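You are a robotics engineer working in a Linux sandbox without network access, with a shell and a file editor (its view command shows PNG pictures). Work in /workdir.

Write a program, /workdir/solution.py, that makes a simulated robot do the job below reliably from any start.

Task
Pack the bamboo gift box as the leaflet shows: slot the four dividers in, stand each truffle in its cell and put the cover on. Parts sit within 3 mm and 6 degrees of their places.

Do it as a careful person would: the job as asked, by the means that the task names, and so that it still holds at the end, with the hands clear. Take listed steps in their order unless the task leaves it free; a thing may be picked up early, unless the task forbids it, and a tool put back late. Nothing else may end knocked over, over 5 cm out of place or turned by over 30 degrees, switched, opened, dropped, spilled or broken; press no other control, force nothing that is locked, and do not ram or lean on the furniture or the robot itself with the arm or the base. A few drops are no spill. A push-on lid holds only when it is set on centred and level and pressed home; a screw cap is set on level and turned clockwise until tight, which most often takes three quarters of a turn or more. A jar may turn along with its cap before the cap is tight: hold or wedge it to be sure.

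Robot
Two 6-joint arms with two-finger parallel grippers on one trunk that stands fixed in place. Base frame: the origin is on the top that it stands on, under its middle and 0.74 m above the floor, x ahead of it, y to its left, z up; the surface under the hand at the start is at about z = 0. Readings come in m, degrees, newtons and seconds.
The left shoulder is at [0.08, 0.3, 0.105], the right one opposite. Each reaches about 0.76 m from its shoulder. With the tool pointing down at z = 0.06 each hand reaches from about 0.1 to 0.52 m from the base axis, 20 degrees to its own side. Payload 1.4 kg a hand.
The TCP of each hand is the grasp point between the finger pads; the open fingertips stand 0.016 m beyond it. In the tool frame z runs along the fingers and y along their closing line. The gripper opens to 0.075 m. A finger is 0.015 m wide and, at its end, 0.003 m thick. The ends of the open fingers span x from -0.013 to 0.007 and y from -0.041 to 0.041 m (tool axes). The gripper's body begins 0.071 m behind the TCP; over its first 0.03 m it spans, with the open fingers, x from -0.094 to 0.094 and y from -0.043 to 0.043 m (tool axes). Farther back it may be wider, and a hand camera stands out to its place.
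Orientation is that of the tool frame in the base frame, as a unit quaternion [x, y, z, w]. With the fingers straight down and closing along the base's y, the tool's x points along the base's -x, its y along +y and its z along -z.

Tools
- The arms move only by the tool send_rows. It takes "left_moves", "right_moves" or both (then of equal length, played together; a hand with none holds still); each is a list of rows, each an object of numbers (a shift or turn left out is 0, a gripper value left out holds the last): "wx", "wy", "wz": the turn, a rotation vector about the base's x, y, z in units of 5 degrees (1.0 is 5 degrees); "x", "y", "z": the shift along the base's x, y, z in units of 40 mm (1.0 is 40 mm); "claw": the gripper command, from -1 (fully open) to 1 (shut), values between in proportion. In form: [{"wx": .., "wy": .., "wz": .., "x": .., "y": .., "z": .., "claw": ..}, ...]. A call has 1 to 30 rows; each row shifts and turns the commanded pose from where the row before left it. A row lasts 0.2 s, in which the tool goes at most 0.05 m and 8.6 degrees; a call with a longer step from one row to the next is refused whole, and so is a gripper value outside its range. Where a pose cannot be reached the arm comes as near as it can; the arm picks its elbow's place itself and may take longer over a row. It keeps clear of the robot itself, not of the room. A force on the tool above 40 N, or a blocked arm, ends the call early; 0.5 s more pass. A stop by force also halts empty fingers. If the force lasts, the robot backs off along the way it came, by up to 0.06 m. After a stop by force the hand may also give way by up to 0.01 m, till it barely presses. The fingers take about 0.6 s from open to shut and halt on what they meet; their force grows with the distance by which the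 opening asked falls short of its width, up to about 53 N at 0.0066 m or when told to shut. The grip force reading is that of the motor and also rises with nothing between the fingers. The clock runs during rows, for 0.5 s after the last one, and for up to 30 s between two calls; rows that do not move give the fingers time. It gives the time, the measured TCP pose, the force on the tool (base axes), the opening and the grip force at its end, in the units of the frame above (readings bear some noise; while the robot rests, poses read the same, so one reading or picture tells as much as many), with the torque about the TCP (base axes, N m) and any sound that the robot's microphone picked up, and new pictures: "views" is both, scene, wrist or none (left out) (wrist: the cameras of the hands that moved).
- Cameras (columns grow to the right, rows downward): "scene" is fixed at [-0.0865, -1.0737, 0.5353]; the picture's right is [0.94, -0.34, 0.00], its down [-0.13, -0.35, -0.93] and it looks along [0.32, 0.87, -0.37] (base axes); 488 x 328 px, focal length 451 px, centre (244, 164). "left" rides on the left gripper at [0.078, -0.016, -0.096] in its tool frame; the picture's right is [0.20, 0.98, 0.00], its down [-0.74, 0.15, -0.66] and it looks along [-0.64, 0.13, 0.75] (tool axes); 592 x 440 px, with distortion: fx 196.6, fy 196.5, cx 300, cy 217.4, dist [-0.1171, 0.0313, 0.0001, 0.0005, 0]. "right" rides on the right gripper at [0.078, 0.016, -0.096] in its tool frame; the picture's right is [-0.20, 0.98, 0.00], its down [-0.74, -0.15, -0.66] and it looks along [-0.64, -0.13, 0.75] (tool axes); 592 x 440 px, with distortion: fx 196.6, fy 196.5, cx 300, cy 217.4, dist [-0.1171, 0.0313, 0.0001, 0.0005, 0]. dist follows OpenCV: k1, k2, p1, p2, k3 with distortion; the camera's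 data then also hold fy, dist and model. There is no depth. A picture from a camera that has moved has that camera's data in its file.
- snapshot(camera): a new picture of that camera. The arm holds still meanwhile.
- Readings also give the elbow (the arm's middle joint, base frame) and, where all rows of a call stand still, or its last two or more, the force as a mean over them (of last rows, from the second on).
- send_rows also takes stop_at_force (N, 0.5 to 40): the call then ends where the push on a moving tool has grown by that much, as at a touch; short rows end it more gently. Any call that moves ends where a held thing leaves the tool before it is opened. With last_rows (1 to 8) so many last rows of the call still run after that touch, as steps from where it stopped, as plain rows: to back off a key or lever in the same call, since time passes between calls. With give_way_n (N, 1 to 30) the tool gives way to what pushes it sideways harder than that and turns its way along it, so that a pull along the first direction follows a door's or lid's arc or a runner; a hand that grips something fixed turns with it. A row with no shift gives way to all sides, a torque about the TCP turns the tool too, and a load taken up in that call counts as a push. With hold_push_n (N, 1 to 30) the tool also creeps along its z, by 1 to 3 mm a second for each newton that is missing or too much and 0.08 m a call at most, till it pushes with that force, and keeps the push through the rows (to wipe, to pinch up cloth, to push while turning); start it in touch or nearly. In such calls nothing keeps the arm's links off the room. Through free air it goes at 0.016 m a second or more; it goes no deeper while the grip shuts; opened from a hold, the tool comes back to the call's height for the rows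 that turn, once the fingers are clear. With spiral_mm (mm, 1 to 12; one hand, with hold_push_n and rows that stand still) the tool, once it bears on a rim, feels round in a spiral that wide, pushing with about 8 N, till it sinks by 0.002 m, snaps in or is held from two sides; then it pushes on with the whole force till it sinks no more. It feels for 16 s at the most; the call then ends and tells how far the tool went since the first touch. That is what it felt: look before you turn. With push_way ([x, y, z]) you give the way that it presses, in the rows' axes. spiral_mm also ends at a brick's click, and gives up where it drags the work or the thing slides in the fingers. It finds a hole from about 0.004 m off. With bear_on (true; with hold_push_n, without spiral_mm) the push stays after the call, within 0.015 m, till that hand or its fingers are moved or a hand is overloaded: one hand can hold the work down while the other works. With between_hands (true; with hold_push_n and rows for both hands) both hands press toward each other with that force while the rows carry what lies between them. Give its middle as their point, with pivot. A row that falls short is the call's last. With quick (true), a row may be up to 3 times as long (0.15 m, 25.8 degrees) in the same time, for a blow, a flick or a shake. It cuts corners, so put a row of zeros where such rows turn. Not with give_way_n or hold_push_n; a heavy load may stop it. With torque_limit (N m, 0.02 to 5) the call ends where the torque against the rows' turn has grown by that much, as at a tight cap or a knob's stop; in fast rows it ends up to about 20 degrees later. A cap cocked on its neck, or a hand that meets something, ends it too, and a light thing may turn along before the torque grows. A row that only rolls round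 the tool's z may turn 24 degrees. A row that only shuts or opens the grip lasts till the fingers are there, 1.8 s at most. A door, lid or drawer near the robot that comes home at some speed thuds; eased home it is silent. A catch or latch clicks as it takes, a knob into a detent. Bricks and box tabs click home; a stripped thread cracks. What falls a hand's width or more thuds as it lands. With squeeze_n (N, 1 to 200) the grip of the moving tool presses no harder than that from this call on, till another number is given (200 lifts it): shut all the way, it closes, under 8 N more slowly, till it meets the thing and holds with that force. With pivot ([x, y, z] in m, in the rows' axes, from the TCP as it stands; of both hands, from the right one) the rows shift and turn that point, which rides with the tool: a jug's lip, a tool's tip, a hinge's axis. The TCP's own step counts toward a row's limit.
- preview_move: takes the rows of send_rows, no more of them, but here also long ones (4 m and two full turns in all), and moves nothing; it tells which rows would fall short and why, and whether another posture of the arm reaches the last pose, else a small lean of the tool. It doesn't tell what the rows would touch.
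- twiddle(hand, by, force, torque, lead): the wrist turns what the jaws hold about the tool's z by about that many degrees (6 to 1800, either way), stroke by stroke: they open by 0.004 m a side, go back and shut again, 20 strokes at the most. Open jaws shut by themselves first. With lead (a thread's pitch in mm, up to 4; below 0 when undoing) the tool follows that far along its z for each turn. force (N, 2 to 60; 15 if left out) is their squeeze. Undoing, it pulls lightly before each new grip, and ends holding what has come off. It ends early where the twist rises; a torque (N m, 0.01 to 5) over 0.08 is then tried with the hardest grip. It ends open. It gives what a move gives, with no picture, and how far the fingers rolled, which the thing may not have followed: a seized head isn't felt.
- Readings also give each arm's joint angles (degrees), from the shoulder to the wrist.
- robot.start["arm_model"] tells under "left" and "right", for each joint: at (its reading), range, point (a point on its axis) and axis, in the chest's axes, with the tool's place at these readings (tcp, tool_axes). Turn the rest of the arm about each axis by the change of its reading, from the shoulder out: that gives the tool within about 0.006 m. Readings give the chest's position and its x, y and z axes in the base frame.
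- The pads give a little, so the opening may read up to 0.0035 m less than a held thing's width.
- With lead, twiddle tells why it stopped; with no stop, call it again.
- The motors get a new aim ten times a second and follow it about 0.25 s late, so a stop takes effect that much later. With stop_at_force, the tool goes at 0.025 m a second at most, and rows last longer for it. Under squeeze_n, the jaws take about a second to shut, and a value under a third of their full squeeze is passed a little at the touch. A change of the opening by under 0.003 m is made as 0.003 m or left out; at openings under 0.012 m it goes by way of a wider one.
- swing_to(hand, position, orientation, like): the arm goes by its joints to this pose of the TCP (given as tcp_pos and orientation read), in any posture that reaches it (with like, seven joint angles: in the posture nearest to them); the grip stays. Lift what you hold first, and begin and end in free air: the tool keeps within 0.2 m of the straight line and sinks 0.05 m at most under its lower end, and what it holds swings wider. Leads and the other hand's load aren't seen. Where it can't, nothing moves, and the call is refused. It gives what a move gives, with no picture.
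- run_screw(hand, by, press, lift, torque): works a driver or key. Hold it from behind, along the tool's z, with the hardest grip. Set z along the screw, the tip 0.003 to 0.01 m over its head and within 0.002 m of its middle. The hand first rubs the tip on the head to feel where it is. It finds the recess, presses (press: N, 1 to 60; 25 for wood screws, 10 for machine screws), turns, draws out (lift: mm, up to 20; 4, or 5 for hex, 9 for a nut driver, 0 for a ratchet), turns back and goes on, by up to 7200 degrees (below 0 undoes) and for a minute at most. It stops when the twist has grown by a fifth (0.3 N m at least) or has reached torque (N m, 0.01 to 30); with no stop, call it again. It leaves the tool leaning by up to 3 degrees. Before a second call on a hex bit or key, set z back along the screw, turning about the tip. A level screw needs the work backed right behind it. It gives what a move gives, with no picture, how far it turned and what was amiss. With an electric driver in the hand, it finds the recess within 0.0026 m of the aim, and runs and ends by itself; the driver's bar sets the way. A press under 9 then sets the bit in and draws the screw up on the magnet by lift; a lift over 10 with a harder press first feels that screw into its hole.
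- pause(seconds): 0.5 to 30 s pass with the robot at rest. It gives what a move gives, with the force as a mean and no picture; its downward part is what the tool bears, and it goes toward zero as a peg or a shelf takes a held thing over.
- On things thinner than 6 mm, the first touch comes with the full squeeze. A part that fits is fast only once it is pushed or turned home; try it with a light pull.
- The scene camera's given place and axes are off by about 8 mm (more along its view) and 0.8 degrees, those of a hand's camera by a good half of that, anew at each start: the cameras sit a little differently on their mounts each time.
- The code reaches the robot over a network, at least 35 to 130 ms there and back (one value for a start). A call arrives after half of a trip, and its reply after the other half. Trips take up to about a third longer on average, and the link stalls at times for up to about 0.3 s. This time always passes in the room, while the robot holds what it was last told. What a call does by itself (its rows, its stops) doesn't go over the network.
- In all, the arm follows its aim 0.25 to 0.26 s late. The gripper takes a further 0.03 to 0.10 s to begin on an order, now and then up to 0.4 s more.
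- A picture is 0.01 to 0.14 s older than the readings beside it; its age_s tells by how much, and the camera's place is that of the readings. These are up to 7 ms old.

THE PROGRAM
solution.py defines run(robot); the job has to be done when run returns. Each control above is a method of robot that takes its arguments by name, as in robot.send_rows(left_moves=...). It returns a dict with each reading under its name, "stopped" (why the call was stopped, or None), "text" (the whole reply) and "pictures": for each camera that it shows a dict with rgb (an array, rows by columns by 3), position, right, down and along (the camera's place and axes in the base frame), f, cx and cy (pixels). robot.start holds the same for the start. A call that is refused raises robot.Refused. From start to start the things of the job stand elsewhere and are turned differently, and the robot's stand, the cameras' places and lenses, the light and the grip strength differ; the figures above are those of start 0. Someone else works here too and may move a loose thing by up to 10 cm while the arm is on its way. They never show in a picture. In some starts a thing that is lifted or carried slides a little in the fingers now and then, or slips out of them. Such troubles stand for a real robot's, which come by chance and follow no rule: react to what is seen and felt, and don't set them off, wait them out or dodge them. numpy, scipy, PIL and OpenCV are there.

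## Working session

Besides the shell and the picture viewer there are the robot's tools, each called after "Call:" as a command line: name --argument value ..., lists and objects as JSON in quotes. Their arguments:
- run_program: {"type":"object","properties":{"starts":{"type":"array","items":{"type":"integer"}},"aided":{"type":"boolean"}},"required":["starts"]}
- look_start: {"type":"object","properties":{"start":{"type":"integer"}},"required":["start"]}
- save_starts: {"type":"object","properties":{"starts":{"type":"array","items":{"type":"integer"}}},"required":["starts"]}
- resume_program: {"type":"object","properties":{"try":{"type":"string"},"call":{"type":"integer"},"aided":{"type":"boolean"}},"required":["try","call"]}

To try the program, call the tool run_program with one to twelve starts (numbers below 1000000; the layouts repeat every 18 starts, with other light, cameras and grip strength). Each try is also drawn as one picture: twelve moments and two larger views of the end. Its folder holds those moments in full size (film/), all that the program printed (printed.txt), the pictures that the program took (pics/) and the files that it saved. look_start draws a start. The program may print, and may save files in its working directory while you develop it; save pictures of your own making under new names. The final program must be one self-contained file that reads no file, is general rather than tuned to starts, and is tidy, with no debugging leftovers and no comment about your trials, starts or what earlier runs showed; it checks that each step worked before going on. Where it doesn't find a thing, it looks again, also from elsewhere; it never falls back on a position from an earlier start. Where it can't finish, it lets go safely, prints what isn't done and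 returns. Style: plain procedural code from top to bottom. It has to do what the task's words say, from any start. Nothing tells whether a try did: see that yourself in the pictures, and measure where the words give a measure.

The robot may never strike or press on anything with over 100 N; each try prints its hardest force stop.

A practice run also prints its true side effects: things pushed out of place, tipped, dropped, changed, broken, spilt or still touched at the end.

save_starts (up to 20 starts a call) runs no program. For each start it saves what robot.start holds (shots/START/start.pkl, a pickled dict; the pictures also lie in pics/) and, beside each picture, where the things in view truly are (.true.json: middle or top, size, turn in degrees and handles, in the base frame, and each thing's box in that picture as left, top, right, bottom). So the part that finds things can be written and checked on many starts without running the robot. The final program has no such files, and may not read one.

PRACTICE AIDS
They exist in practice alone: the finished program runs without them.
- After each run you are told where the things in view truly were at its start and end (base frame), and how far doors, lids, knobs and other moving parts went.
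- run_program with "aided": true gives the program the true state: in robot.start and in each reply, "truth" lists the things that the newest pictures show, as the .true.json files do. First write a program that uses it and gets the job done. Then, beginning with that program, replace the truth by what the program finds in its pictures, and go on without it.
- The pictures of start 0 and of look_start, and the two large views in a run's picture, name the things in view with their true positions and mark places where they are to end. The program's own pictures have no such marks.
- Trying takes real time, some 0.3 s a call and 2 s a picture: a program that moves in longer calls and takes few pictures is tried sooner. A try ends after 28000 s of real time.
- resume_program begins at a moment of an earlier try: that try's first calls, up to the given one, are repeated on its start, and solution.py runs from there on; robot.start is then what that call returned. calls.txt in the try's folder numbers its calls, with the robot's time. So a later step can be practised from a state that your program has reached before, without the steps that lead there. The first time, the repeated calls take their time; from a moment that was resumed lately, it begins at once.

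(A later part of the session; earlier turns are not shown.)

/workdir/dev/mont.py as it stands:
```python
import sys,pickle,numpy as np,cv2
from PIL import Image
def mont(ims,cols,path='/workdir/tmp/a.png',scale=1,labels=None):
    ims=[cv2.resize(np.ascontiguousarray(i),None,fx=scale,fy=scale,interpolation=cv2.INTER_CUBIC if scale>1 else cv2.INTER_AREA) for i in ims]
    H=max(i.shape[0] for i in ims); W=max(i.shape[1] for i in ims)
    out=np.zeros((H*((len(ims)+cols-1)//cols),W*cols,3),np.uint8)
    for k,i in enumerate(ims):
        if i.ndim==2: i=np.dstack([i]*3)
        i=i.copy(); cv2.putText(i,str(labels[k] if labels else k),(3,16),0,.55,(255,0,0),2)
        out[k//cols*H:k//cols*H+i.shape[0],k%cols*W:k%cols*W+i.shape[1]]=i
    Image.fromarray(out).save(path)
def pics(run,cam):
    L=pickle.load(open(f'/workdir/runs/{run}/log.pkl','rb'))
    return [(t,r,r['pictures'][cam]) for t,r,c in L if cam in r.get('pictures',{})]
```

View /workdir/tmp/a.png

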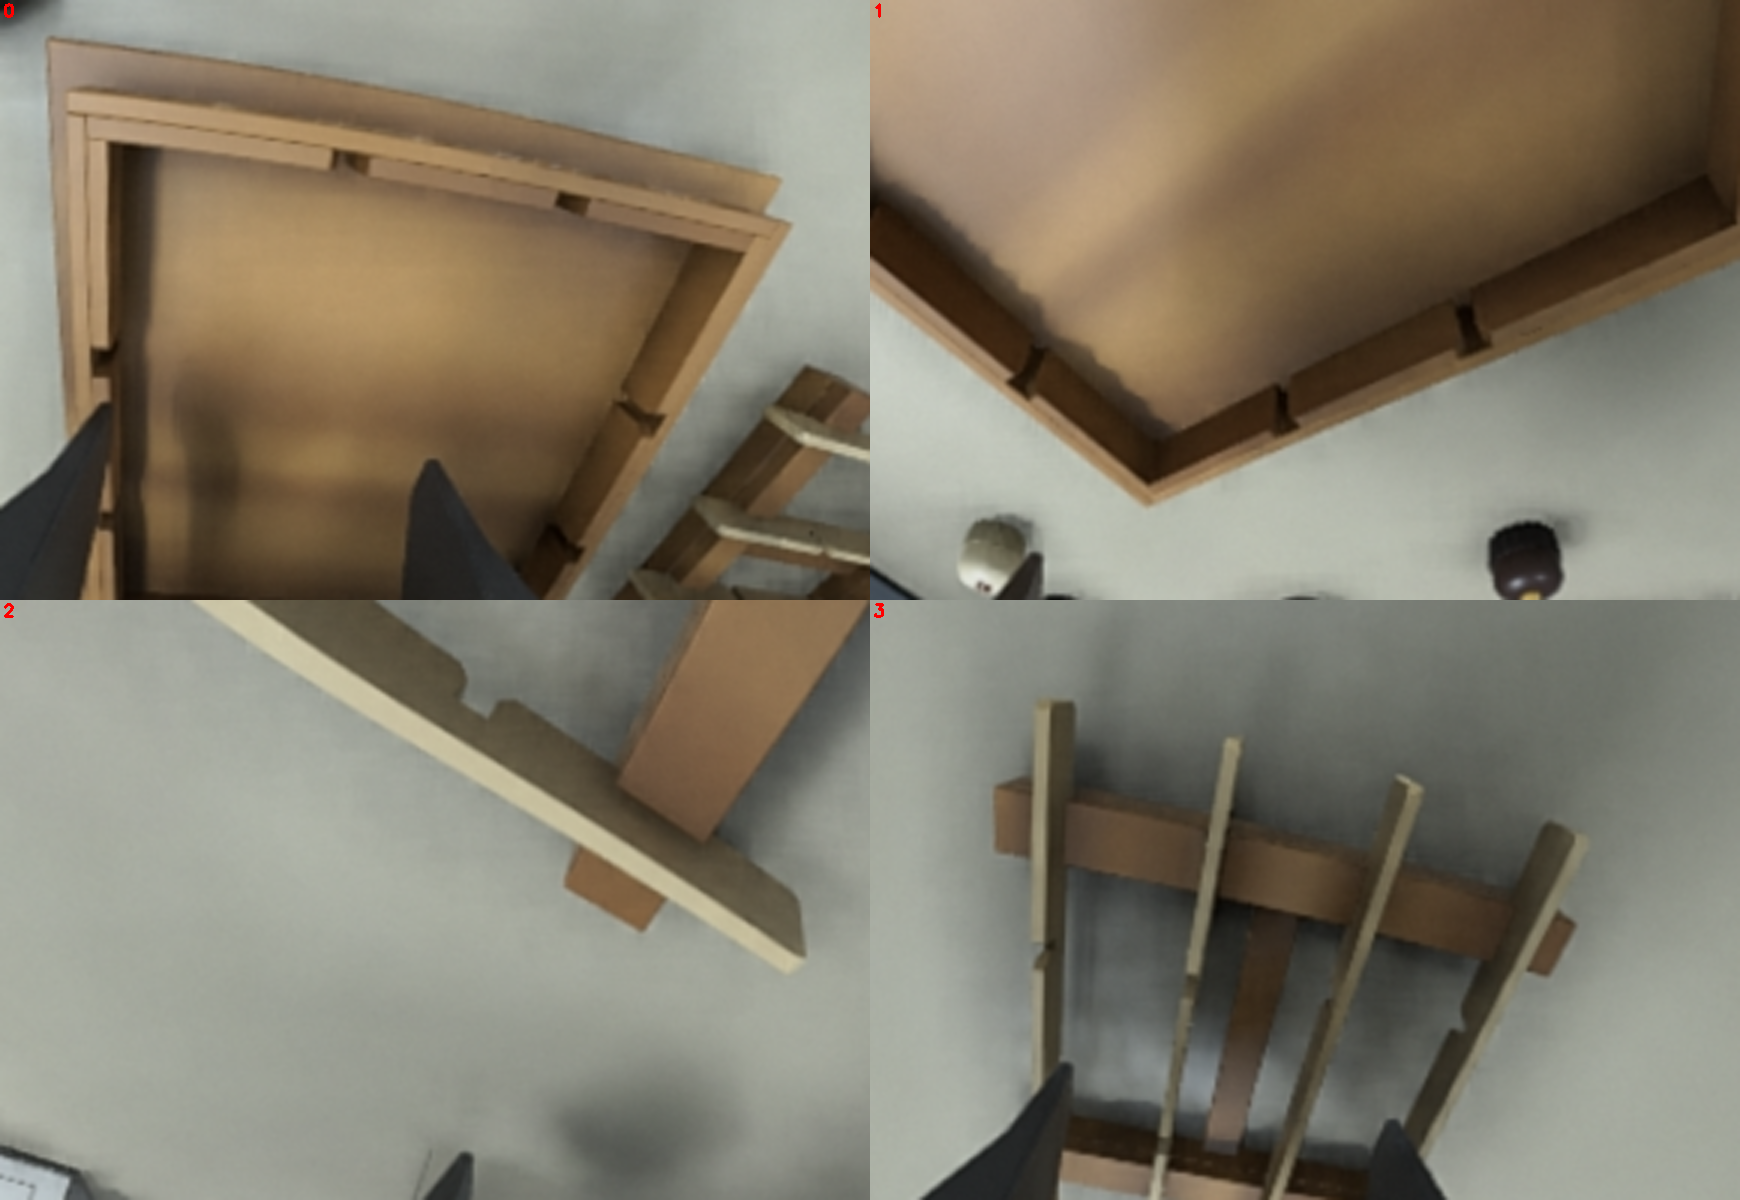

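```bash
cd /workdir; cat > dev/geo.py <<'E'
import numpy as np, cv2, pickle, sys
from scipy.spatial.transform import Rotation as Rot
from scipy.optimize import least_squares
from scipy.ndimage import map_coordinates
np.set_printoptions(precision=3, suppress=True, linewidth=200)
def frame(R=np.eye(3),p=(0,0,0)):
    T=np.eye(4); T[:3,:3]=R; T[:3,3]=p; return T
def twist(x): return frame(Rot.from_rotvec(x[3:]).as_matrix(),x[:3])
def untwist(T): return np.r_[T[:3,3],Rot.from_matrix(T[:3,:3]).as_rotvec()]
def show(T): x=untwist(T); return np.r_[x[:3]*1e3,np.degrees(x[3:])].round(2)
inv=np.linalg.inv
def app(T,P): return np.asarray(P)@T[:3,:3].T+T[:3,3]
def flat(x,y,yaw,z=0): return twist(np.array([x,y,z,0,0,yaw]))
def campose(pic): return frame(Rot.from_matrix(np.array([pic['right'],pic['down'],pic['along']]).T).as_matrix(),pic['position'])
def toolpose(r,h): return frame(Rot.from_quat(r[h+'_orientation']).as_matrix(),r[h+'_tcp_pos'])
def project(pic,P):
    z=np.maximum(P[...,2],1e-3); x=P[...,0]/z; y=P[...,1]/z
    k1,k2,p1,p2,k3=pic.get('dist',np.zeros(5)); r=np.minimum(x*x+y*y,6); g=1+r*(k1+r*(k2+r*k3))
    return np.stack([pic['cx']+pic['f']*(x*g+2*p1*x*y+p2*(r+2*x*x)),pic['cy']+pic.get('fy',pic['f'])*(y*g+p1*(r+2*y*y)+2*p2*x*y)],-1)
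def rays(pic,uv):
    K=np.array([[pic['f'],0,pic['cx']],[0,pic.get('fy',pic['f']),pic['cy']],[0,0,1]])
    n=cv2.undistortPointsIter(np.asarray(uv,float).reshape(-1,1,2),K,np.array(pic.get('dist',np.zeros(5)),float),None,None,(3,50,1e-9))[:,0]
    return np.c_[n,np.ones(len(n))]
def topview(pic,T,z,half=.1,res=.0004,c=(0,0)):
    # T: object->camera
    g=np.arange(-half,half,res); X,Y=np.meshgrid(g+c[0],-g+c[1])
    uv=project(pic,app(T,np.stack([X,Y,X*0+z],-1))).astype(np.float32)
    return cv2.remap(pic['rgb'],uv[...,0],uv[...,1],cv2.INTER_CUBIC)
def hidden(P,eye,solids):
    d=eye-P; d=np.where(np.abs(d)<1e-9,1e-9,d); h=np.zeros(len(P),bool)
    for lo,hi in solids:
        a=(np.array(lo)+1e-4-P)/d; b=(np.array(hi)-1e-4-P)/d
        t0=np.minimum(a,b).max(1); t1=np.maximum(a,b).min(1)
        h|=(t1>np.maximum(t0,0))&(t0<1)
    return h
def sample(img,uv):
    sh=uv.shape[:-1]; u=uv.reshape(-1,2)
    if img.ndim==2: return map_coordinates(img,[u[:,1],u[:,0]],order=1,mode='nearest').reshape(sh)
    return np.stack([map_coordinates(img[...,c],[u[:,1],u[:,0]],order=1,mode='nearest') for c in range(img.shape[2])],-1).reshape(*sh,-1)
E
cat > tmp/t.py <<'E'
import sys; sys.path.insert(0,'/workdir/dev')
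from mont import *; from geo import *
P=pics('004_start4','left')
out=[]
for i in [1,14,7]:
    t,r,p=P[i]
    a=p['rgb'].astype(np.float32)+4
    f=np.log(a[...,0]/a[...,2])
    out+= [cv2.applyColorMap(np.clip(f*200+40,0,255).astype(np.uint8),cv2.COLORMAP_TURBO)[:300,:,::-1]]
for i in [1,14,7]:
    t,r,p=P[i]
    B=flat(.323,.081,np.radians(1)) if i<3 else flat(.255,.127,np.radians(2))
    out.append(topview(p,inv(campose(p))@B,.026,.12,.0005))
    print(show(inv(toolpose(r,'left'))@campose(p)))
mont(out,3)
E
python3 tmp/t.py
```

```text
[ 78.53 -14.59 -96.97 -34.45 -28.01  74.79]
[ 78.4  -15.06 -97.01 -34.41 -27.94  74.7 ]
[ 78.23 -14.41 -96.99 -34.3  -28.    74.77]
```

View /workdir/tmp/a.png

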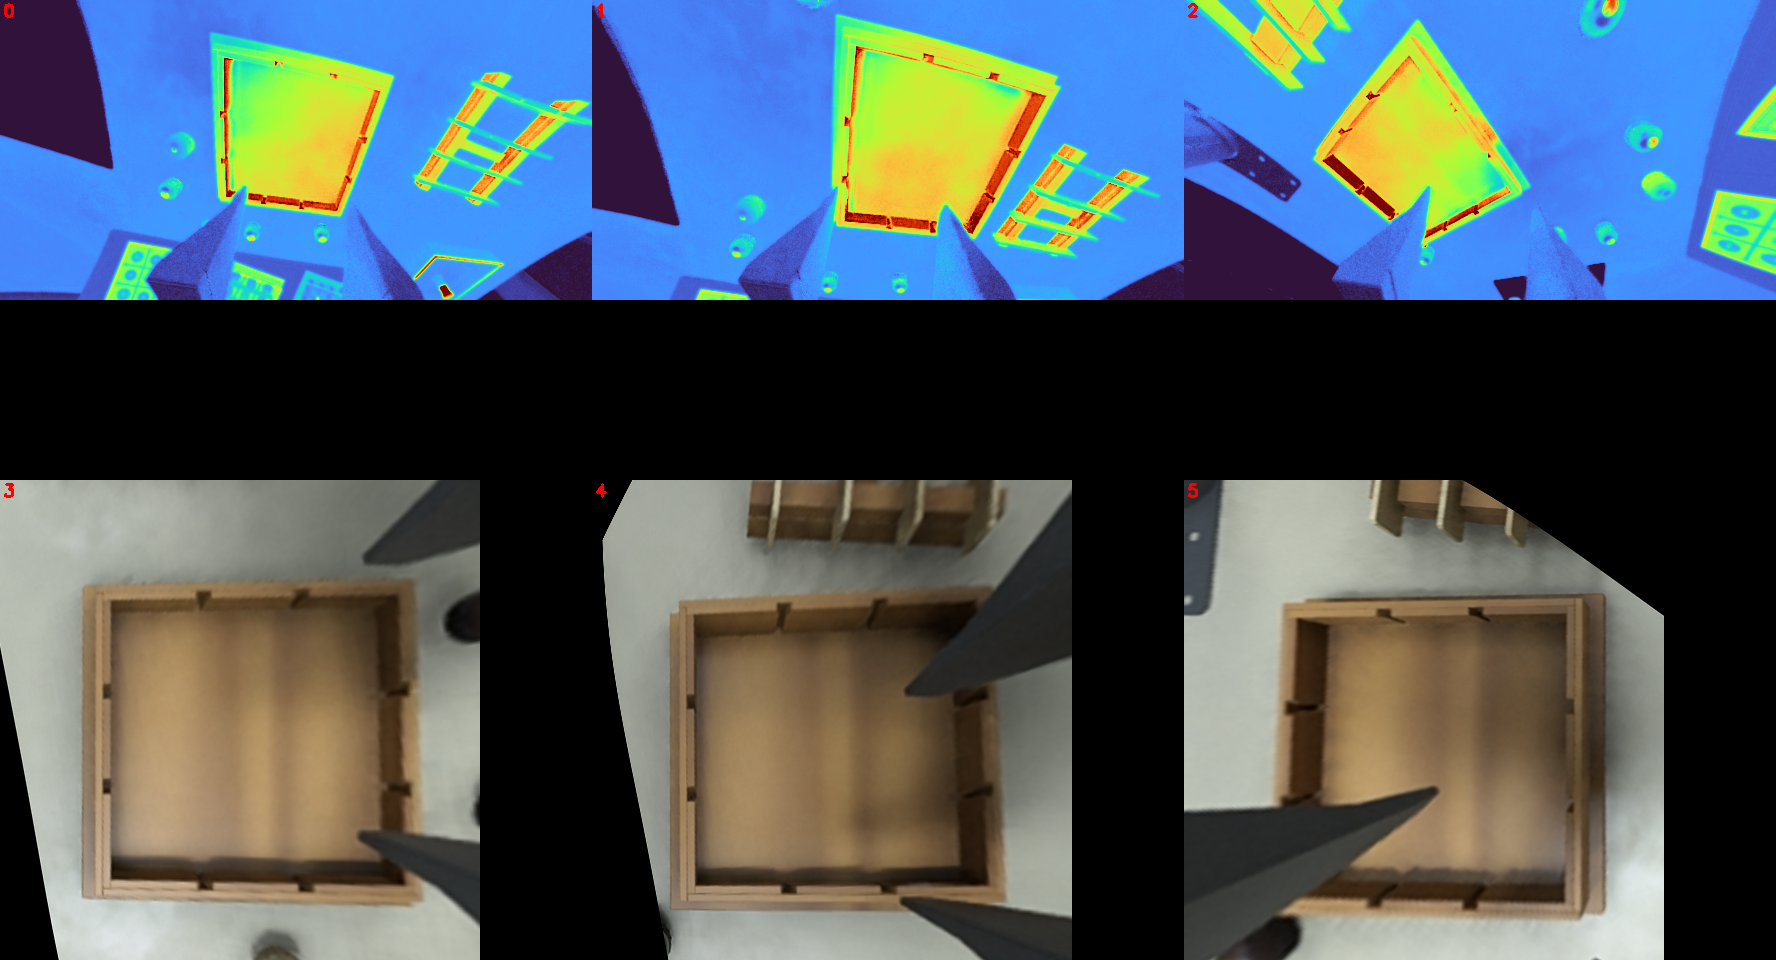

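```bash
cd /workdir; cat > tmp/fitbox.py <<'E'
import sys; sys.path.insert(0,'/workdir/dev')
from mont import *; from geo import *
P=pics('004_start4','left')
def model(g):
    tb,wo,wi,hl,fo,h=g
    E=[]  # half, z, name
    for k,(half,z) in enumerate([(fo,0),(fo,tb),(wo,h),(wi,hl),(wi,tb)]):
        s=np.linspace(-.95,.95,36)*half
        for q in range(4):
            R=flat(0,0,q*np.pi/2)[:3,:3]
            for v in s: E.append(np.r_[R@[half,v,z],R@[0,1,0],R@[1,0,0],k])
    E=np.array(E)
    sol=[((-fo,-fo,0),(fo,fo,tb)),((wi,-wo,0),(wo,wo,hl)),((-wo,-wo,0),(-wi,wo,hl)),((-wo,wi,0),(wo,wo,hl)),((-wo,-wo,0),(wo,-wi,hl))]
    return E,sol
def measure(pic,T,g,w,sil):
    E,sol=model(g); eye=inv(T)[:3,3]
    X=E[:,:3]; ok=~hidden(X,eye,sol)
    uv=project(pic,app(T,X)); t=project(pic,app(T,X+E[:,3:6]*1e-4))-uv; t/=np.linalg.norm(t,axis=1)[:,None]
    n=np.c_[-t[:,1],t[:,0]]; o=project(pic,app(T,X+E[:,6:9]*1e-4))-uv; n*=np.sign((n*o).sum(1))[:,None]
    # silhouette: point a bit outside sees the table
    d=rays(pic,uv+n*.7)@inv(T)[:3,:3].T; G=eye-d*(eye[2]+1e-3)/d[:,2:]
    issil=~hidden(G,eye,sol)
    facing=((eye-X)*E[:,6:9]).sum(1)
    use=issil if sil else issil|((E[:,9]==3)&(facing<-.01))|((E[:,9]==2)&(facing>.02))|((E[:,9]==4)&(facing<-.02))|((E[:,9]==1)&(facing>.03))
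    ok&=use&(uv[:,0]>5)&(uv[:,0]<586)&(uv[:,1]>4)&(uv[:,1]<300)
    s=np.arange(-w-1,w+1.01,.25)
    img=pic['rgb'].astype(np.float32)
    pr=np.mean([sample(img,uv[:,None]+n[:,None]*s[None,:,None]+t[:,None]*k) for k in(-1,0,1)],0)
    from scipy.ndimage import gaussian_filter1d as gf
    if w>4: f=np.log((pr[...,0]+4)/(pr[...,2]+4)); gr=-gf(f,5,axis=1,order=1)*4*100
    else:
        d=gf(pr,2.5,axis=1,order=1)*4
        k=E[:,9]; pol=np.where(k==3,1,np.where(k==4,-1,-1))
        gr=np.where(issil[:,None],d[...,2],d.mean(2)*pol[:,None])
    i=gr[:,4:-4].argmax(1)+4; a=np.arange(len(i)); y0,y1,y2=gr[a,i-1],gr[a,i],gr[a,i+1]
    off=s[i]+.25*.5*(y0-y2)/np.minimum(y0-2*y1+y2,-1e-9)
    grip=(pr[...,0]<pr[...,2]*1.05)&(pr.mean(2)<95)
    ok&=(y1>4)&(i>4)&(i<len(s)-5)&(y1>=y0)&(y1>=y2)&~grip.any(1)
    return np.where(ok)[0],(uv+n*off[:,None])[ok],n[ok]
def res(pic,T,g,m): return ((project(pic,app(T,model_pts(g)[m[0]]))-m[1])*m[2]).sum(1)
_c={}
def model_pts(g):
    k=tuple(g)
    if k not in _c: _c[k]=model(g)[0][:,:3]
    return _c[k]
g=np.array([.005,.080,.072,.026,.088,.026])
idx=[1,2,3,5,6,7,8,11,13,14,15]
Ts={}
for i in idx:
    p=P[i][2]; B=flat(.323,.081,np.radians(1)) if i<3 else flat(.255,.127,np.radians(2))
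    T=inv(campose(p))@B
    for w in[22,12,6,3,2]:
        m=measure(p,T,g,w,True)
        x=least_squares(lambda x:np.r_[res(p,T@twist(x),g,m),x[:3]*100,x[3:]*20],np.zeros(6),loss='cauchy',f_scale=w/4).x; T=T@twist(x)
    Ts[i]=T
for it in range(4):
    ms={i:measure(P[i][2],Ts[i],g,2,False) for i in idx}
    def F(x):
        gg=g.copy(); gg[:4]+=x[:4]; gg[5]+=x[4]
        return np.concatenate([res(P[i][2],Ts[i]@twist(x[5+6*k:11+6*k]),gg,ms[i]) for k,i in enumerate(idx)])
    s=least_squares(F,np.zeros(5+6*len(idx)),loss='cauchy',f_scale=.4,max_nfev=15); x=s.x; g[:4]+=x[:4]; g[5]+=x[4]
    for k,i in enumerate(idx): Ts[i]=Ts[i]@twist(x[5+6*k:11+6*k])
    print(g*1e3,np.median(np.abs(s.fun)),len(s.fun))
out=[]
for i in idx:
    p=P[i][2]; B=flat(.323,.081,np.radians(1)) if i<3 else flat(.255,.127,np.radians(2))
    Ct=B@inv(Ts[i]); Cr=campose(p); X=inv(Cr)@toolpose(P[i][1],'left')
    Tt=Ct@X; Tr=Cr@X
    print(i,'tcp err',(Tt-Tr)[:3,3]*1e3,'rot',show(Tt@inv(Tr))[3:],'in tool',show(inv(Tr)@Tt),P[i][1]['left_joint angles'])
    out.append(topview(p,Ts[i],g[3],.095,.0002))
pickle.dump((g,Ts),open('tmp/fb.pkl','wb'))
mont([out[6],out[10]],2,scale=.9)
E
time python3 tmp/fitbox.py
```

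```text
[ 1.661 79.543 71.828 20.093 88.    20.861] 0.22569794429919698 2309
[ 0.582 79.457 71.731 18.328 88.    19.214] 0.2511535355473278 2491
[ 0.225 79.414 71.684 17.937 88.    18.832] 0.22809331589553256 2716
[ 0.025 79.737 71.674 17.701 88.    18.193] 0.2012693888722643 2975
1 tcp err [-0.166  1.987  4.447] rot [1.2  3.36 0.18] in tool [ 0.13  1.97 -4.46 -1.2   3.36 -0.18] [35.5, 24.3, 0.0, 73.7, 81.6, 90.2, 35.4]
2 tcp err [-39.277   1.232 -15.433] rot [-11.9    2.73  -1.72] in tool [39.15  1.15 15.76 11.88  2.74  1.84] [35.6, 23.8, 0.0, 86.9, 70.1, 90.2, 35.7]
3 tcp err [-1.787  0.106 -5.21 ] rot [3.91 2.45 0.19] in tool [ 1.44 -1.18  5.18 -1.12  4.48 -0.17] [40.2, 25.7, 0.0, 71.7, 81.6, 90.0, -3.6]
5 tcp err [ 0.617 11.404  0.138] rot [ 2.77  2.72 -0.28] in tool [11.4   0.68 -0.08  2.71  2.79  0.28] [44.9, 23.2, 0.0, 88.4, 68.8, 90.0, -44.7]
6 tcp err [ 0.426 10.777  2.661] rot [ 2.42  2.42 -0.3 ] in tool [10.77  0.38 -2.7   2.44  2.4   0.3 ] [45.1, 22.5, 0.0, 77.0, 80.0, 90.1, -45.1]
7 tcp err [-0.332 15.295 14.826] rot [ 4.75 -4.73  3.82] in tool [ 10.63 -11.14 -14.72  -0.     6.67  -3.87] [46.9, 15.3, 0.0, 92.4, 72.9, 90.0, -87.9]
8 tcp err [ 1.21  10.781 -0.55 ] rot [ 2.93  2.39 -0.32] in tool [10.81  0.96  0.55  2.46  2.87  0.33] [49.3, 30.0, 0.0, 82.1, 67.9, 90.1, -42.0]
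11 tcp err [-0.96   5.074  5.985] rot [ 1.89  3.39 -0.13] in tool [ 5.65  2.93 -4.69  0.98  3.74  0.39] [40.2, 31.0, 0.0, 81.9, 81.9, 91.1, -4.3]
13 tcp err [-15.616   3.872   5.748] rot [ 1.66 -2.8  -0.45] in tool [ 8.23 13.76 -5.91  0.82 -3.15  0.47] [32.7, 17.6, 0.0, 90.2, 71.6, 90.2, 77.9]
14 tcp err [ 0.614  9.338 -6.69 ] rot [ 1.68  3.63 -0.33] in tool [-0.85  9.27  6.76 -1.76  3.59  0.35] [40.6, 14.9, 0.0, 97.8, 68.0, 90.1, 41.8]
15 tcp err [ 0.88  -8.648 -6.471] rot [ 8.85  3.34 -0.42] in tool [-1.   -8.63  6.47 -8.8   3.46  0.42] [43.9, 11.4, 0.0, 108.4, 60.2, 90.0, 43.1]
real	0m11.293s
user	0m13.264s
sys	0m0.370s
```

View /workdir/tmp/a.png

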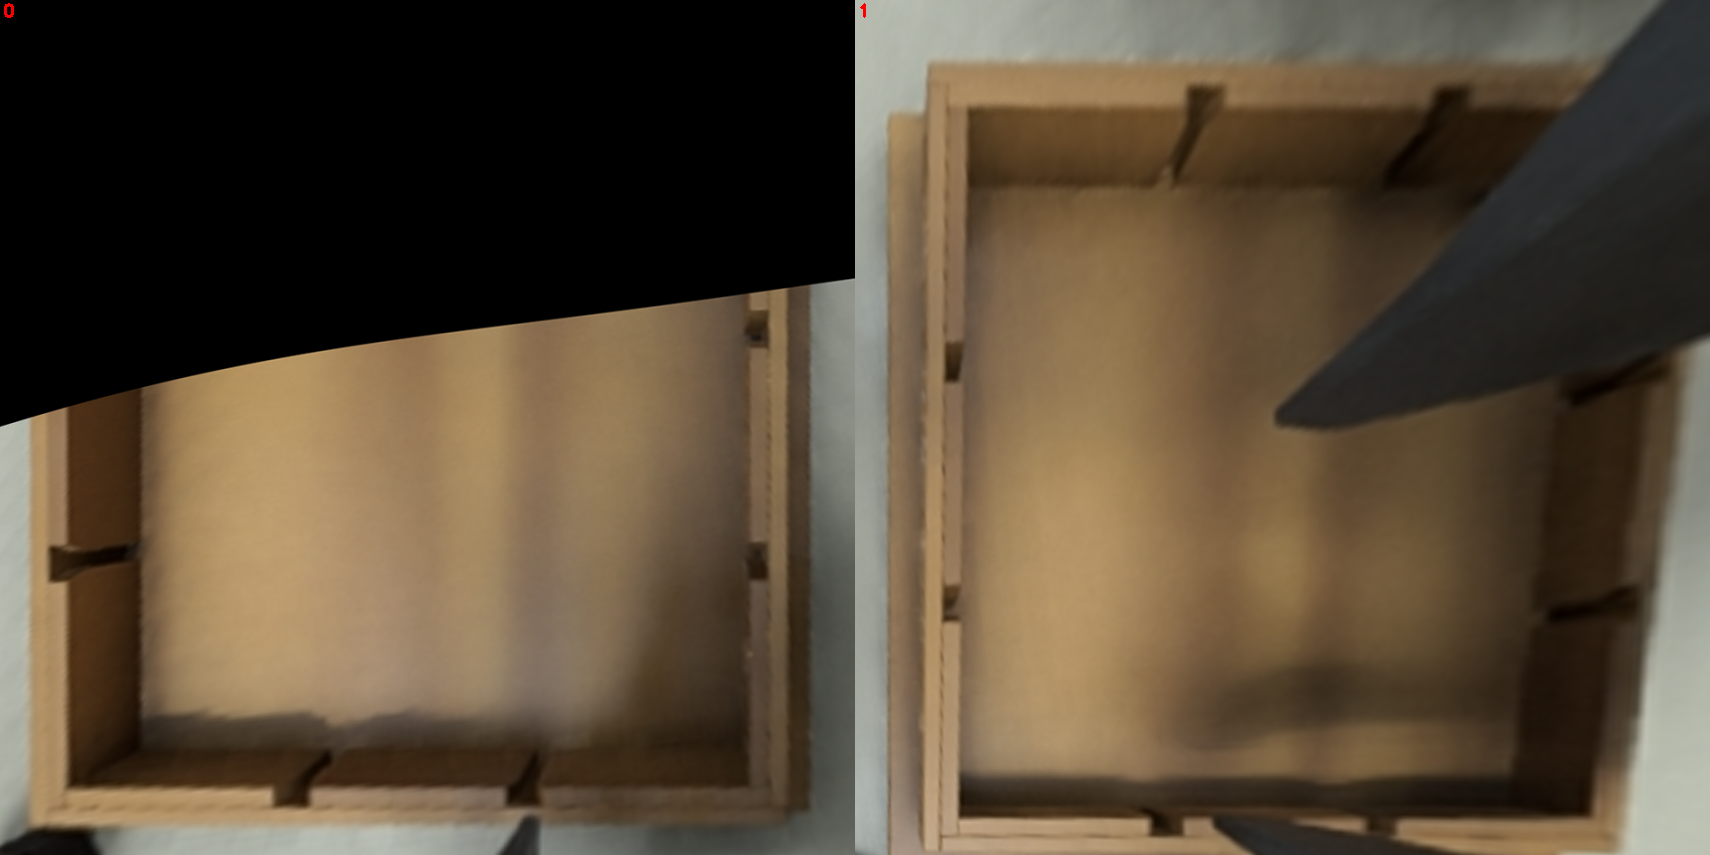

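```bash
cd /workdir; sed -i 's/g=np.array(\[.005,.080,.072,.026,.088,.026\])/g=np.array([.008,.080,.072,.026,.088,.026])/; s/T=inv(campose(p))@B$/Tr=toolpose(P[i][1],"left"); j=np.radians(P[i][1]["left_joint angles"][0]); T=inv(frame(p=Tr[:3,3])@twist(np.r_[0,0,0,np.sin(j)*.063,np.cos(j)*.063,0])@frame(p=-Tr[:3,3])@campose(p))@B/; s/for w in\[22,12,6,3,2\]/for w in[16,10,6,5,3,2]/; s/x\[3:\]\*20\]/x[3:]*20*w]/' tmp/fitbox.py
cat >> tmp/fitbox.py <<'E'
out=[]
for i in [2,8,14,15]:
    p=P[i][2]; im=cv2.resize(p['rgb'],None,fx=2,fy=2,interpolation=cv2.INTER_CUBIC); E,sol=model(g)
    ok=~hidden(E[:,:3],inv(Ts[i])[:3,3],sol)
    for u in project(p,app(Ts[i],E[ok,:3])): cv2.circle(im,tuple((u*2+.5).round().astype(int)),1,(0,255,255),-1)
    out.append(im[:480,(60 if i==8 else 330):][:,:720])
mont(out,2)
E
python3 tmp/fitbox.py
```

```text
[12.302 80.343 71.717 30.249 88.    29.608] 0.21171988697221134 2410
[12.068 79.968 71.66  30.222 88.    28.039] 0.19413347459786837 1739
[12.162 79.042 71.797 30.182 88.    23.946] 0.19131580826171773 1813
[13.001 78.204 71.696 31.111 88.    20.939] 0.1909060256291952 1921
1 tcp err [ 0.07   4.95  18.644] rot [0.05 3.42 0.21] in tool [ -0.22   4.88 -18.66  -0.05   3.42  -0.22] [35.5, 24.3, 0.0, 73.7, 81.6, 90.2, 35.4]
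2 tcp err [-147.337   69.6   -139.118] rot [ 2.22  3.8  -1.61] in tool [146.08  68.49 140.98  -2.24   3.78   1.63] [35.6, 23.8, 0.0, 86.9, 70.1, 90.2, 35.7]
3 tcp err [-4.194 -6.77  12.794] rot [6.93 2.1  1.1 ] in tool [ -1.89  -7.76 -12.78  -3.55   6.33  -1.03] [40.2, 25.7, 0.0, 71.7, 81.6, 90.0, -3.6]
5 tcp err [ 0.463 14.488 12.241] rot [ 0.65  2.43 -0.51] in tool [ 14.55   0.48 -12.16   2.42   0.67   0.52] [44.9, 23.2, 0.0, 88.4, 68.8, 90.0, -44.7]
6 tcp err [ 0.349 16.451 14.787] rot [-0.07  2.3  -0.54] in tool [ 16.39   0.36 -14.85   2.3   -0.09   0.53] [45.1, 22.5, 0.0, 77.0, 80.0, 90.1, -45.1]
7 tcp err [ 6.854 11.441 12.635] rot [ 2.78  2.51 -0.34] in tool [ 12.96  -3.31 -12.59   3.74   0.21   0.34] [46.9, 15.3, 0.0, 92.4, 72.9, 90.0, -87.9]
8 tcp err [ 1.325  9.672 10.178] rot [ 2.55  2.06 -0.32] in tool [  9.7    1.13 -10.17   2.11   2.5    0.33] [49.3, 30.0, 0.0, 82.1, 67.9, 90.1, -42.0]
11 tcp err [-0.448  5.078 19.112] rot [ 1.92  3.58 -0.13] in tool [  8.67   3.28 -17.47   1.08   3.89   0.41] [40.2, 31.0, 0.0, 81.9, 81.9, 91.1, -4.3]
13 tcp err [-1.767  5.967 10.496] rot [-0.14  2.54 -0.57] in tool [ -3.04   5.37 -10.53  -1.7    1.9    0.56] [32.7, 17.6, 0.0, 90.2, 71.6, 90.2, 77.9]
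14 tcp err [0.705 9.328 6.269] rot [ 1.69  3.67 -0.34] in tool [-0.84  9.36 -6.2  -1.76  3.63  0.35] [40.6, 14.9, 0.0, 97.8, 68.0, 90.1, 41.8]
15 tcp err [ 0.682 -6.013 11.236] rot [ 6.47  3.12 -0.49] in tool [ -0.77  -6.   -11.24  -6.42   3.21   0.49] [43.9, 11.4, 0.0, 108.4, 60.2, 90.0, 43.1]
```

View /workdir/tmp/a.png

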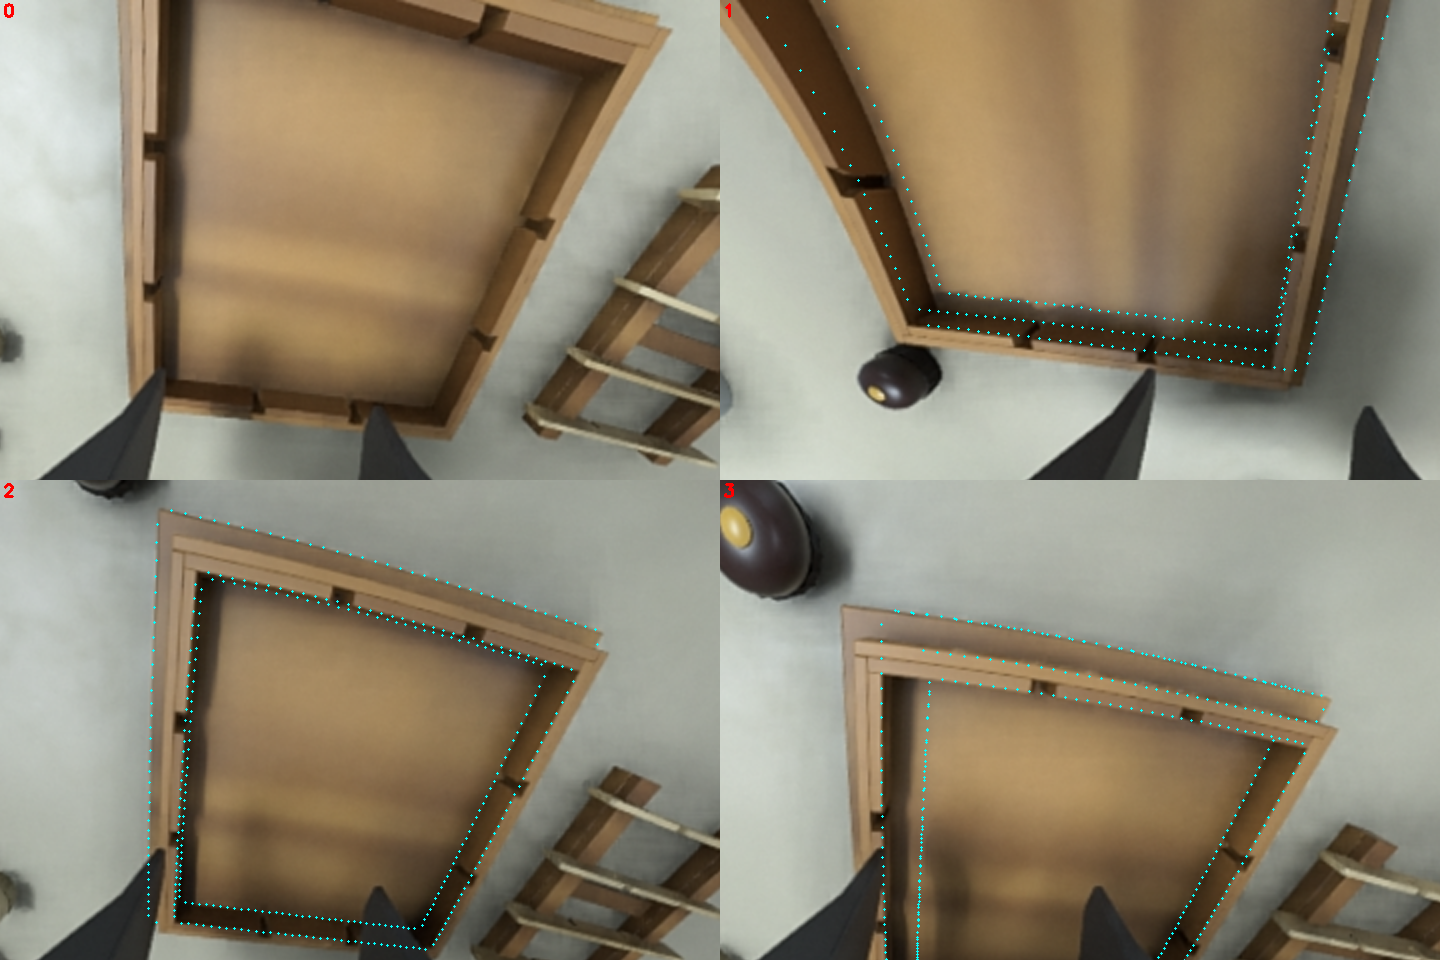

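```bash
cd /workdir; cat > dev/track.py <<'E'
from geo import *
from scipy.ndimage import gaussian_filter1d, maximum_filter1d
# Colours of top and side faces relative to the table's.
TABLE,WOOD,STRIP,GOLD,DARK=range(5)
SHADES=np.array([[1,1,1],[1,1,1],[.95,.7,.5],[.5,.32,.18],[1.15,1.08,.95],[.66,.59,.44],[.8,.62,.2],[.55,.42,.14],[.35,.22,.12],[.35,.22,.12]])
def block(x,y,z,m): return np.r_[x[0],y[0],z[0],x[1],y[1],z[1],m]
def turned(b,k):
    R=np.round(flat(0,0,k*np.pi/2)[:3,:3]); a,c=R@b[:3],R@b[3:6]
    return np.r_[np.minimum(a,c),np.maximum(a,c),b[6]]
def box_model(tb=.008,wo=.08,wi=.072,h=.026,fo=.088,pitch=.0245):
    B=[block((-fo,fo),(-fo,fo),(0,tb),WOOD)]
    for k in range(4):
        B.append(turned(block((wi,wo),(-wo,wo),(tb,h),WOOD),k))
        for s in(-pitch,pitch): B.append(turned(block((wi-1e-5,.076),(s-.0038,s+.0038),(h-.002,h+1e-5),DARK),k))
    return np.array(B)
def cast(blocks,eye,d):
    d=np.where(np.abs(d)<1e-9,1e-9,d)[:,None]
    a=(blocks[:,:3]-eye)/d; b=(blocks[:,3:6]-eye)/d
    near=np.minimum(a,b); t=near.max(2); t[(t>np.maximum(a,b).min(2))|(t<0)]=9
    i=t.argmin(1); k=np.arange(len(i)); t=t[k,i]
    return np.where(t<9,2*blocks[i,6].astype(int)+(near[k,i].argmax(1)<2),0),t
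def outline(blocks,gap=.004):
    P=[];D=[]
    for b in blocks:
        for a in range(3):
            n=int(round((b[a+3]-b[a])/gap)); u,v=(a+1)%3,(a+2)%3
            for i,j in((0,0),(0,3),(3,0),(3,3)):
                p=np.zeros((n,3)); p[:,a]=b[a]+(np.arange(n)+.5)/max(n,1)*(b[a+3]-b[a]); p[:,u]=b[u+i]; p[:,v]=b[v+j]
                P.append(p); D.append(np.tile(np.eye(3)[a],(n,1)))
    return np.vstack(P),np.vstack(D)
def feat(c): return np.stack([c.mean(-1),2*(c[...,0]-c[...,2])],-1)
def prep(pic):
    if 'img' not in pic:
        a=pic['rgb'].astype(np.float32); s=a[:220:3,::3].reshape(-1,3); s=s[(s.min(1)>90)&(s[:,2]>.68*s[:,0])&(s[:,2]<1.05*s[:,0])&(s.max(1)<250)]
        pic['img']=a/np.median(s,0).astype(np.float32)
        g=pic['img']; m=((g.mean(2)<.55)&(g[...,0]<g[...,2]*1.0)).astype(np.uint8); m[330:]=1
        m=cv2.morphologyEx(m,cv2.MORPH_CLOSE,np.ones((3,3))); n,l=cv2.connectedComponents(m)
        pic['hand']=cv2.dilate((l==l[-1,300]).astype(np.uint8),np.ones((7,7)))>0
    return pic['img']
def visible_edges(pic,T,blocks,pts=None):
    P,D=outline(blocks) if pts is None else pts
    C=app(T,P); uv=project(pic,C); H,W=pic['rgb'].shape[:2]
    ok=(C[:,2]>.03)&(np.abs(uv-[W/2,H/2])<[W/2-5,H/2-4]).all(1)&(np.hypot(C[:,0],C[:,1])<2*C[:,2])
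    ok[ok]=~pic['hand'][uv[ok,1].astype(int),uv[ok,0].astype(int)]
    P,D,uv=P[ok],D[ok],uv[ok]
    if not len(P): return P,uv,uv,uv
    t=project(pic,app(T,P+D*1e-4))-uv; L=np.linalg.norm(t,axis=1); n=np.c_[-t[:,1],t[:,0]]/L[:,None]
    eye=inv(T)[:3,3]; side=[]
    for s in(-1.6,-.1,.1,1.6):
        d=rays(pic,uv+n*s)@T[:3,:3]; d/=np.linalg.norm(d,axis=1)[:,None]; side.append(cast(blocks,eye,d))
    step=feat(SHADES[side[2][0]])-feat(SHADES[side[1][0]])
    ok=(np.linalg.norm(step,axis=1)>.1)&(np.minimum(side[1][1],side[2][1])>np.linalg.norm(P-eye,axis=1)-.002)&(L>.04)
    ok&=(side[0][0]==side[1][0])&(side[2][0]==side[3][0])
    return P[ok],uv[ok],n[ok],step[ok]
def jac(pic,T,P,n):
    uv=project(pic,app(T,P))
    return np.stack([((project(pic,app(T@twist(e*1e-5),P))-uv)*n).sum(1)*1e5 for e in np.eye(6)],1)
def profiles(pic,uv,n,step,s):
    t=n[:,::-1]*[1,-1]
    f=feat(np.mean([sample(pic['img'],uv[:,None]+n[:,None]*s[:,None]+t[:,None]*k) for k in(-1,0,1)],0))
    g=gaussian_filter1d(f,.6/(s[1]-s[0]),axis=1,order=1)/(s[1]-s[0])
    size=np.linalg.norm(step,axis=1)[:,None]
    r=(g*step[:,None]).sum(2)/size
    like=np.clip((r/(np.linalg.norm(g,axis=2)+1e-6)-.5)/.3,0,1)
    return r,like*np.clip(r/(f[...,0]+.15)/(.12*size),0,1)
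def track(pic,T,blocks,sigma,pts=None,rounds=3,final=None):
    prep(pic); T0=T; sigma=np.array(sigma,float); rng=np.random.default_rng(0); sg=sigma.copy()
    pts=outline(blocks) if pts is None else pts
    for it in range(rounds):
        P,uv,n,step=visible_edges(pic,T,blocks,pts)
        if len(P)<12: return T,0,np.zeros((6,6))
        J=jac(pic,T,P,n); w=np.clip(2.5*np.percentile(np.linalg.norm(J*sg,axis=1),90),4,40).round()
        s=np.arange(-w,w+.1,.5); _,R=profiles(pic,uv,n,step,s); R[:,[0,-1]]=0
        x0=untwist(inv(T0)@T); mean=np.zeros(6); L=np.diag(sg); k=np.arange(len(P))
        for j in range(7):
            spread=np.median(np.linalg.norm(J@L,axis=1))
            Q=gaussian_filter1d(maximum_filter1d(R,int(spread*.6)*2+1,axis=1),1+spread*.4,axis=1)
            X=mean+rng.standard_normal((1500,6))@L.T
            sc=Q[k,np.clip((X@J.T+w)*2+.5,0,len(s)-1).astype(int)].mean(1)-.003*(((X+x0)/sigma)**2).sum(1)
            top=X[np.argsort(-sc)[:40]]; mean=top.mean(0); L=np.linalg.cholesky(np.cov(top.T)*1.3+np.diag(sg*.01)**2)
        T=T@twist(mean); sg=sg*.4
    for it in range(3):
        P,uv,n,step=visible_edges(pic,T,blocks,pts)
        if len(P)<12: return T,0,np.zeros((6,6))
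        s=np.arange(-4,4.1,.25); r,R=profiles(pic,uv,n,step,s); k=np.arange(len(P))
        peak=(r>=np.roll(r,1,1))&(r>=np.roll(r,-1,1))&(np.abs(s)<2.6)
        sc=peak*r*R*np.exp(-s**2/6); i=np.clip(sc.argmax(1),1,len(s)-2)
        off=s[i]+.125*(r[k,i-1]-r[k,i+1])/np.minimum(r[k,i-1]-2*r[k,i]+r[k,i+1],-1e-9)
        q=R[k,i]*(sc[k,i]>0); off=np.where(q>0,off,0); J=jac(pic,T,P,n); x0=untwist(inv(T0)@T); x=np.zeros(6)
        for j in range(8):
            e=off-J@x; wt=q/(1+(e/.6)**2)**2; info=(J.T*wt)@J/1.5**2
            x=np.linalg.solve(info+np.diag(sigma**-2),(J.T*wt)@off/1.5**2-x0/sigma**2)
        if final is not None: final.update(P=P,uv=uv+n*off[:,None],n=n,wt=wt,e=e,q=q,step=step)
        T=T@twist(x)
    return T,np.mean((q>.4)&(np.abs(e)<1)),info
def overlay(pic,T,blocks,fin=None,sc=2):
    im=cv2.resize(pic['rgb'],None,fx=sc,fy=sc,interpolation=cv2.INTER_CUBIC)
    P,uv,n,step=visible_edges(pic,T,blocks)
    for u in uv: cv2.circle(im,tuple((u*sc+(sc-1)/2).round().astype(int)),1,(0,255,255),-1)
    return im
E
cat > tmp/t.py <<'E'
import sys,time; sys.path.insert(0,'/workdir/dev')
from mont import *; from track import *
P=pics('004_start4','left'); M=box_model(); out=[]; Ts={}; fins={}
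for i in [0,1,2,3,4,5,6,7,8,9,10,11,12,13,14,15,16,17,19,20,21,22,23,24,31]:
    p=P[i][2]; B=flat(.323,.081,np.radians(1)) if i<2 else flat(.255,.127,np.radians(2))
    Tr=toolpose(P[i][1],"left"); j=np.radians(P[i][1]["left_joint angles"][0]); T=inv(frame(p=Tr[:3,3])@twist(np.r_[0,0,0,np.sin(j)*.063,np.cos(j)*.063,0])@frame(p=-Tr[:3,3])@campose(p))@B
    t=time.time(); fins[i]={}
    T,q,info=track(p,T,M,[.008,.008,.006,.02,.02,.02],final=fins[i]); Ts[i]=T
    Ct=B@inv(T); Cr=campose(p); X=inv(Cr)@Tr; Tt=Ct@X
    print(i,'%.2f %.1fs'%(q,time.time()-t),'tcp err',(Tt-Tr)[:3,3]*1e3,'rot',show(Tt@inv(Tr))[3:],P[i][1]['left_joint angles'])
    if i in[2,8,14,15]: out.append(overlay(p,T,M)[:480,(60 if i==8 else 330):][:,:720])
mont(out,2)
idx=[1,2,3,5,6,7,8,11,12,13,14,15,16,17,19,20,23,24]
def F(x):
    o=[]
    for k,i in enumerate(idx):
        f=fins[i]; X=f['P'].copy(); A=np.abs(X[:,:2]); sg=np.sign(X[:,:2])
        for v,d in((.08,x[0]),(.072,x[1]),(.0245-.0038,x[3]),(.0245+.0038,x[4]),(.076,x[5])): X[:,:2]+=sg*(np.abs(A-v)<3e-5)*d
        X[:,2]+=(np.abs(X[:,2]-.008)<1e-6)*x[2]+(X[:,2]<1e-6)*x[6]
        o.append(((project(P[i][2],app(Ts[i]@twist(x[7+6*k:13+6*k]),X))-f['uv'])*f['n']).sum(1)*f['q'])
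    return np.concatenate(o)
s=least_squares(F,np.zeros(7+6*len(idx)),loss='cauchy',f_scale=.4,max_nfev=20,x_scale=1e-3); print('wo wi tb s1 s2 slotdepth z0',s.x[:7]*1e3,np.median(np.abs(s.fun[s.fun!=0])))
E
python3 tmp/t.py
```

```text
0 0.69 0.3s tcp err [-6.905 -1.154 10.997] rot [0.42 3.21 0.56] [0.3, 24.5, 0.0, 76.8, 78.2, 89.5, 0.8]
1 0.88 0.3s tcp err [-1.506  5.58   1.815] rot [1.75 3.2  0.14] [35.5, 24.3, 0.0, 73.7, 81.6, 90.2, 35.4]
2 0.81 0.2s tcp err [-19.606  18.726   1.898] rot [ 1.91  3.31 -0.26] [35.6, 23.8, 0.0, 86.9, 70.1, 90.2, 35.7]
3 0.78 0.2s tcp err [-0.53   9.557  1.77 ] rot [ 2.35  2.85 -0.45] [40.2, 25.7, 0.0, 71.7, 81.6, 90.0, -3.6]
4 0.79 0.2s tcp err [-0.686 10.66   2.845] rot [ 2.37  2.55 -0.26] [40.7, 32.4, 0.0, 74.0, 74.1, 90.0, -4.3]
5 0.79 0.2s tcp err [ 1.394 13.537  0.898] rot [ 2.82  2.53 -0.27] [44.9, 23.2, 0.0, 88.4, 68.8, 90.0, -44.7]
6 0.79 0.2s tcp err [ 1.577 12.279  0.336] rot [ 2.76  2.46 -0.3 ] [45.1, 22.5, 0.0, 77.0, 80.0, 90.1, -45.1]
7 0.73 0.3s tcp err [ 3.564 13.328 -0.495] rot [ 3.07  2.13 -0.49] [46.9, 15.3, 0.0, 92.4, 72.9, 90.0, -87.9]
8 0.73 0.2s tcp err [ 1.965 15.127  1.122] rot [ 2.89  2.2  -0.3 ] [49.3, 30.0, 0.0, 82.1, 67.9, 90.1, -42.0]
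9 0.78 0.2s tcp err [-3.658  9.871 -7.296] rot [ 2.83  2.79 -0.91] [39.2, -1.9, 0.0, 114.7, 38.0, 87.2, -5.2]
10 0.82 0.1s tcp err [-3.911 10.193 -3.863] rot [ 2.53  2.72 -0.67] [39.6, 8.3, 0.0, 78.2, 72.1, 87.9, -4.9]
11 0.74 0.2s tcp err [2.031 8.357 5.98 ] rot [ 2.11  2.77 -0.2 ] [40.2, 31.0, 0.0, 81.9, 81.9, 91.1, -4.3]
12 0.89 0.2s tcp err [-2.146  4.56   2.921] rot [ 1.73  3.07 -0.79] [32.0, 32.5, 0.0, 78.8, 70.0, 90.1, 31.6]
13 0.86 0.3s tcp err [0.736 4.936 0.338] rot [ 1.48  3.09 -0.45] [32.7, 17.6, 0.0, 90.2, 71.6, 90.2, 77.9]
14 0.79 0.3s tcp err [-0.105  8.466  1.422] rot [ 2.17  3.18 -0.36] [40.6, 14.9, 0.0, 97.8, 68.0, 90.1, 41.8]
15 0.69 0.3s tcp err [0.017 9.704 0.912] rot [ 2.52  2.98 -0.58] [43.9, 11.4, 0.0, 108.4, 60.2, 90.0, 43.1]
16 0.68 0.2s tcp err [-3.58  -2.461  8.699] rot [-0.14  3.07 -0.11] [-4.1, -1.7, 0.0, 107.2, 74.4, 90.2, -3.7]
17 0.61 0.2s tcp err [-0.084 -2.851  3.029] rot [-0.98  3.58 -0.43] [-4.0, -4.2, 0.0, 123.6, 61.4, 90.1, -4.1]
19 0.61 0.1s tcp err [-0.008 -1.727 12.006] rot [ 0.37  3.04 -0.01] [-2.8, 23.5, 0.0, 93.0, 71.7, 89.6, -3.7]
20 0.70 0.2s tcp err [-0.321  1.591  2.762] rot [-0.28  3.51 -0.42] [3.1, -4.0, 0.0, 114.1, 70.5, 90.6, -40.9]
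21 0.59 0.2s tcp err [0.764 4.642 1.073] rot [ 0.05  3.03 -0.27] [6.8, -12.0, 0.0, 116.4, 75.1, 90.4, -86.9]
22 0.56 0.2s tcp err [ 0.731  3.3   -0.494] rot [-0.16  3.15 -0.28] [7.1, -10.1, 0.0, 128.3, 62.2, 90.4, -87.1]
23 0.64 0.3s tcp err [-0.265  0.834  2.678] rot [-0.22  3.32 -0.83] [3.3, -4.8, 0.0, 115.6, 68.4, 90.1, -43.0]
24 0.66 0.2s tcp err [-3.591 -2.618  8.411] rot [-0.22  2.98 -0.3 ] [-4.1, -2.3, 0.0, 108.1, 73.9, 90.0, -3.9]
31 0.88 0.2s tcp err [-1.325  5.643  1.242] rot [ 1.97  3.07 -0.7 ] [35.7, 24.6, 0.0, 87.4, 68.5, 90.1, 36.1]
wo wi tb s1 s2 slotdepth z0 [0.015 0.176 0.084 0.103 0.021 0.133 2.576] 0.09537675490552877
```

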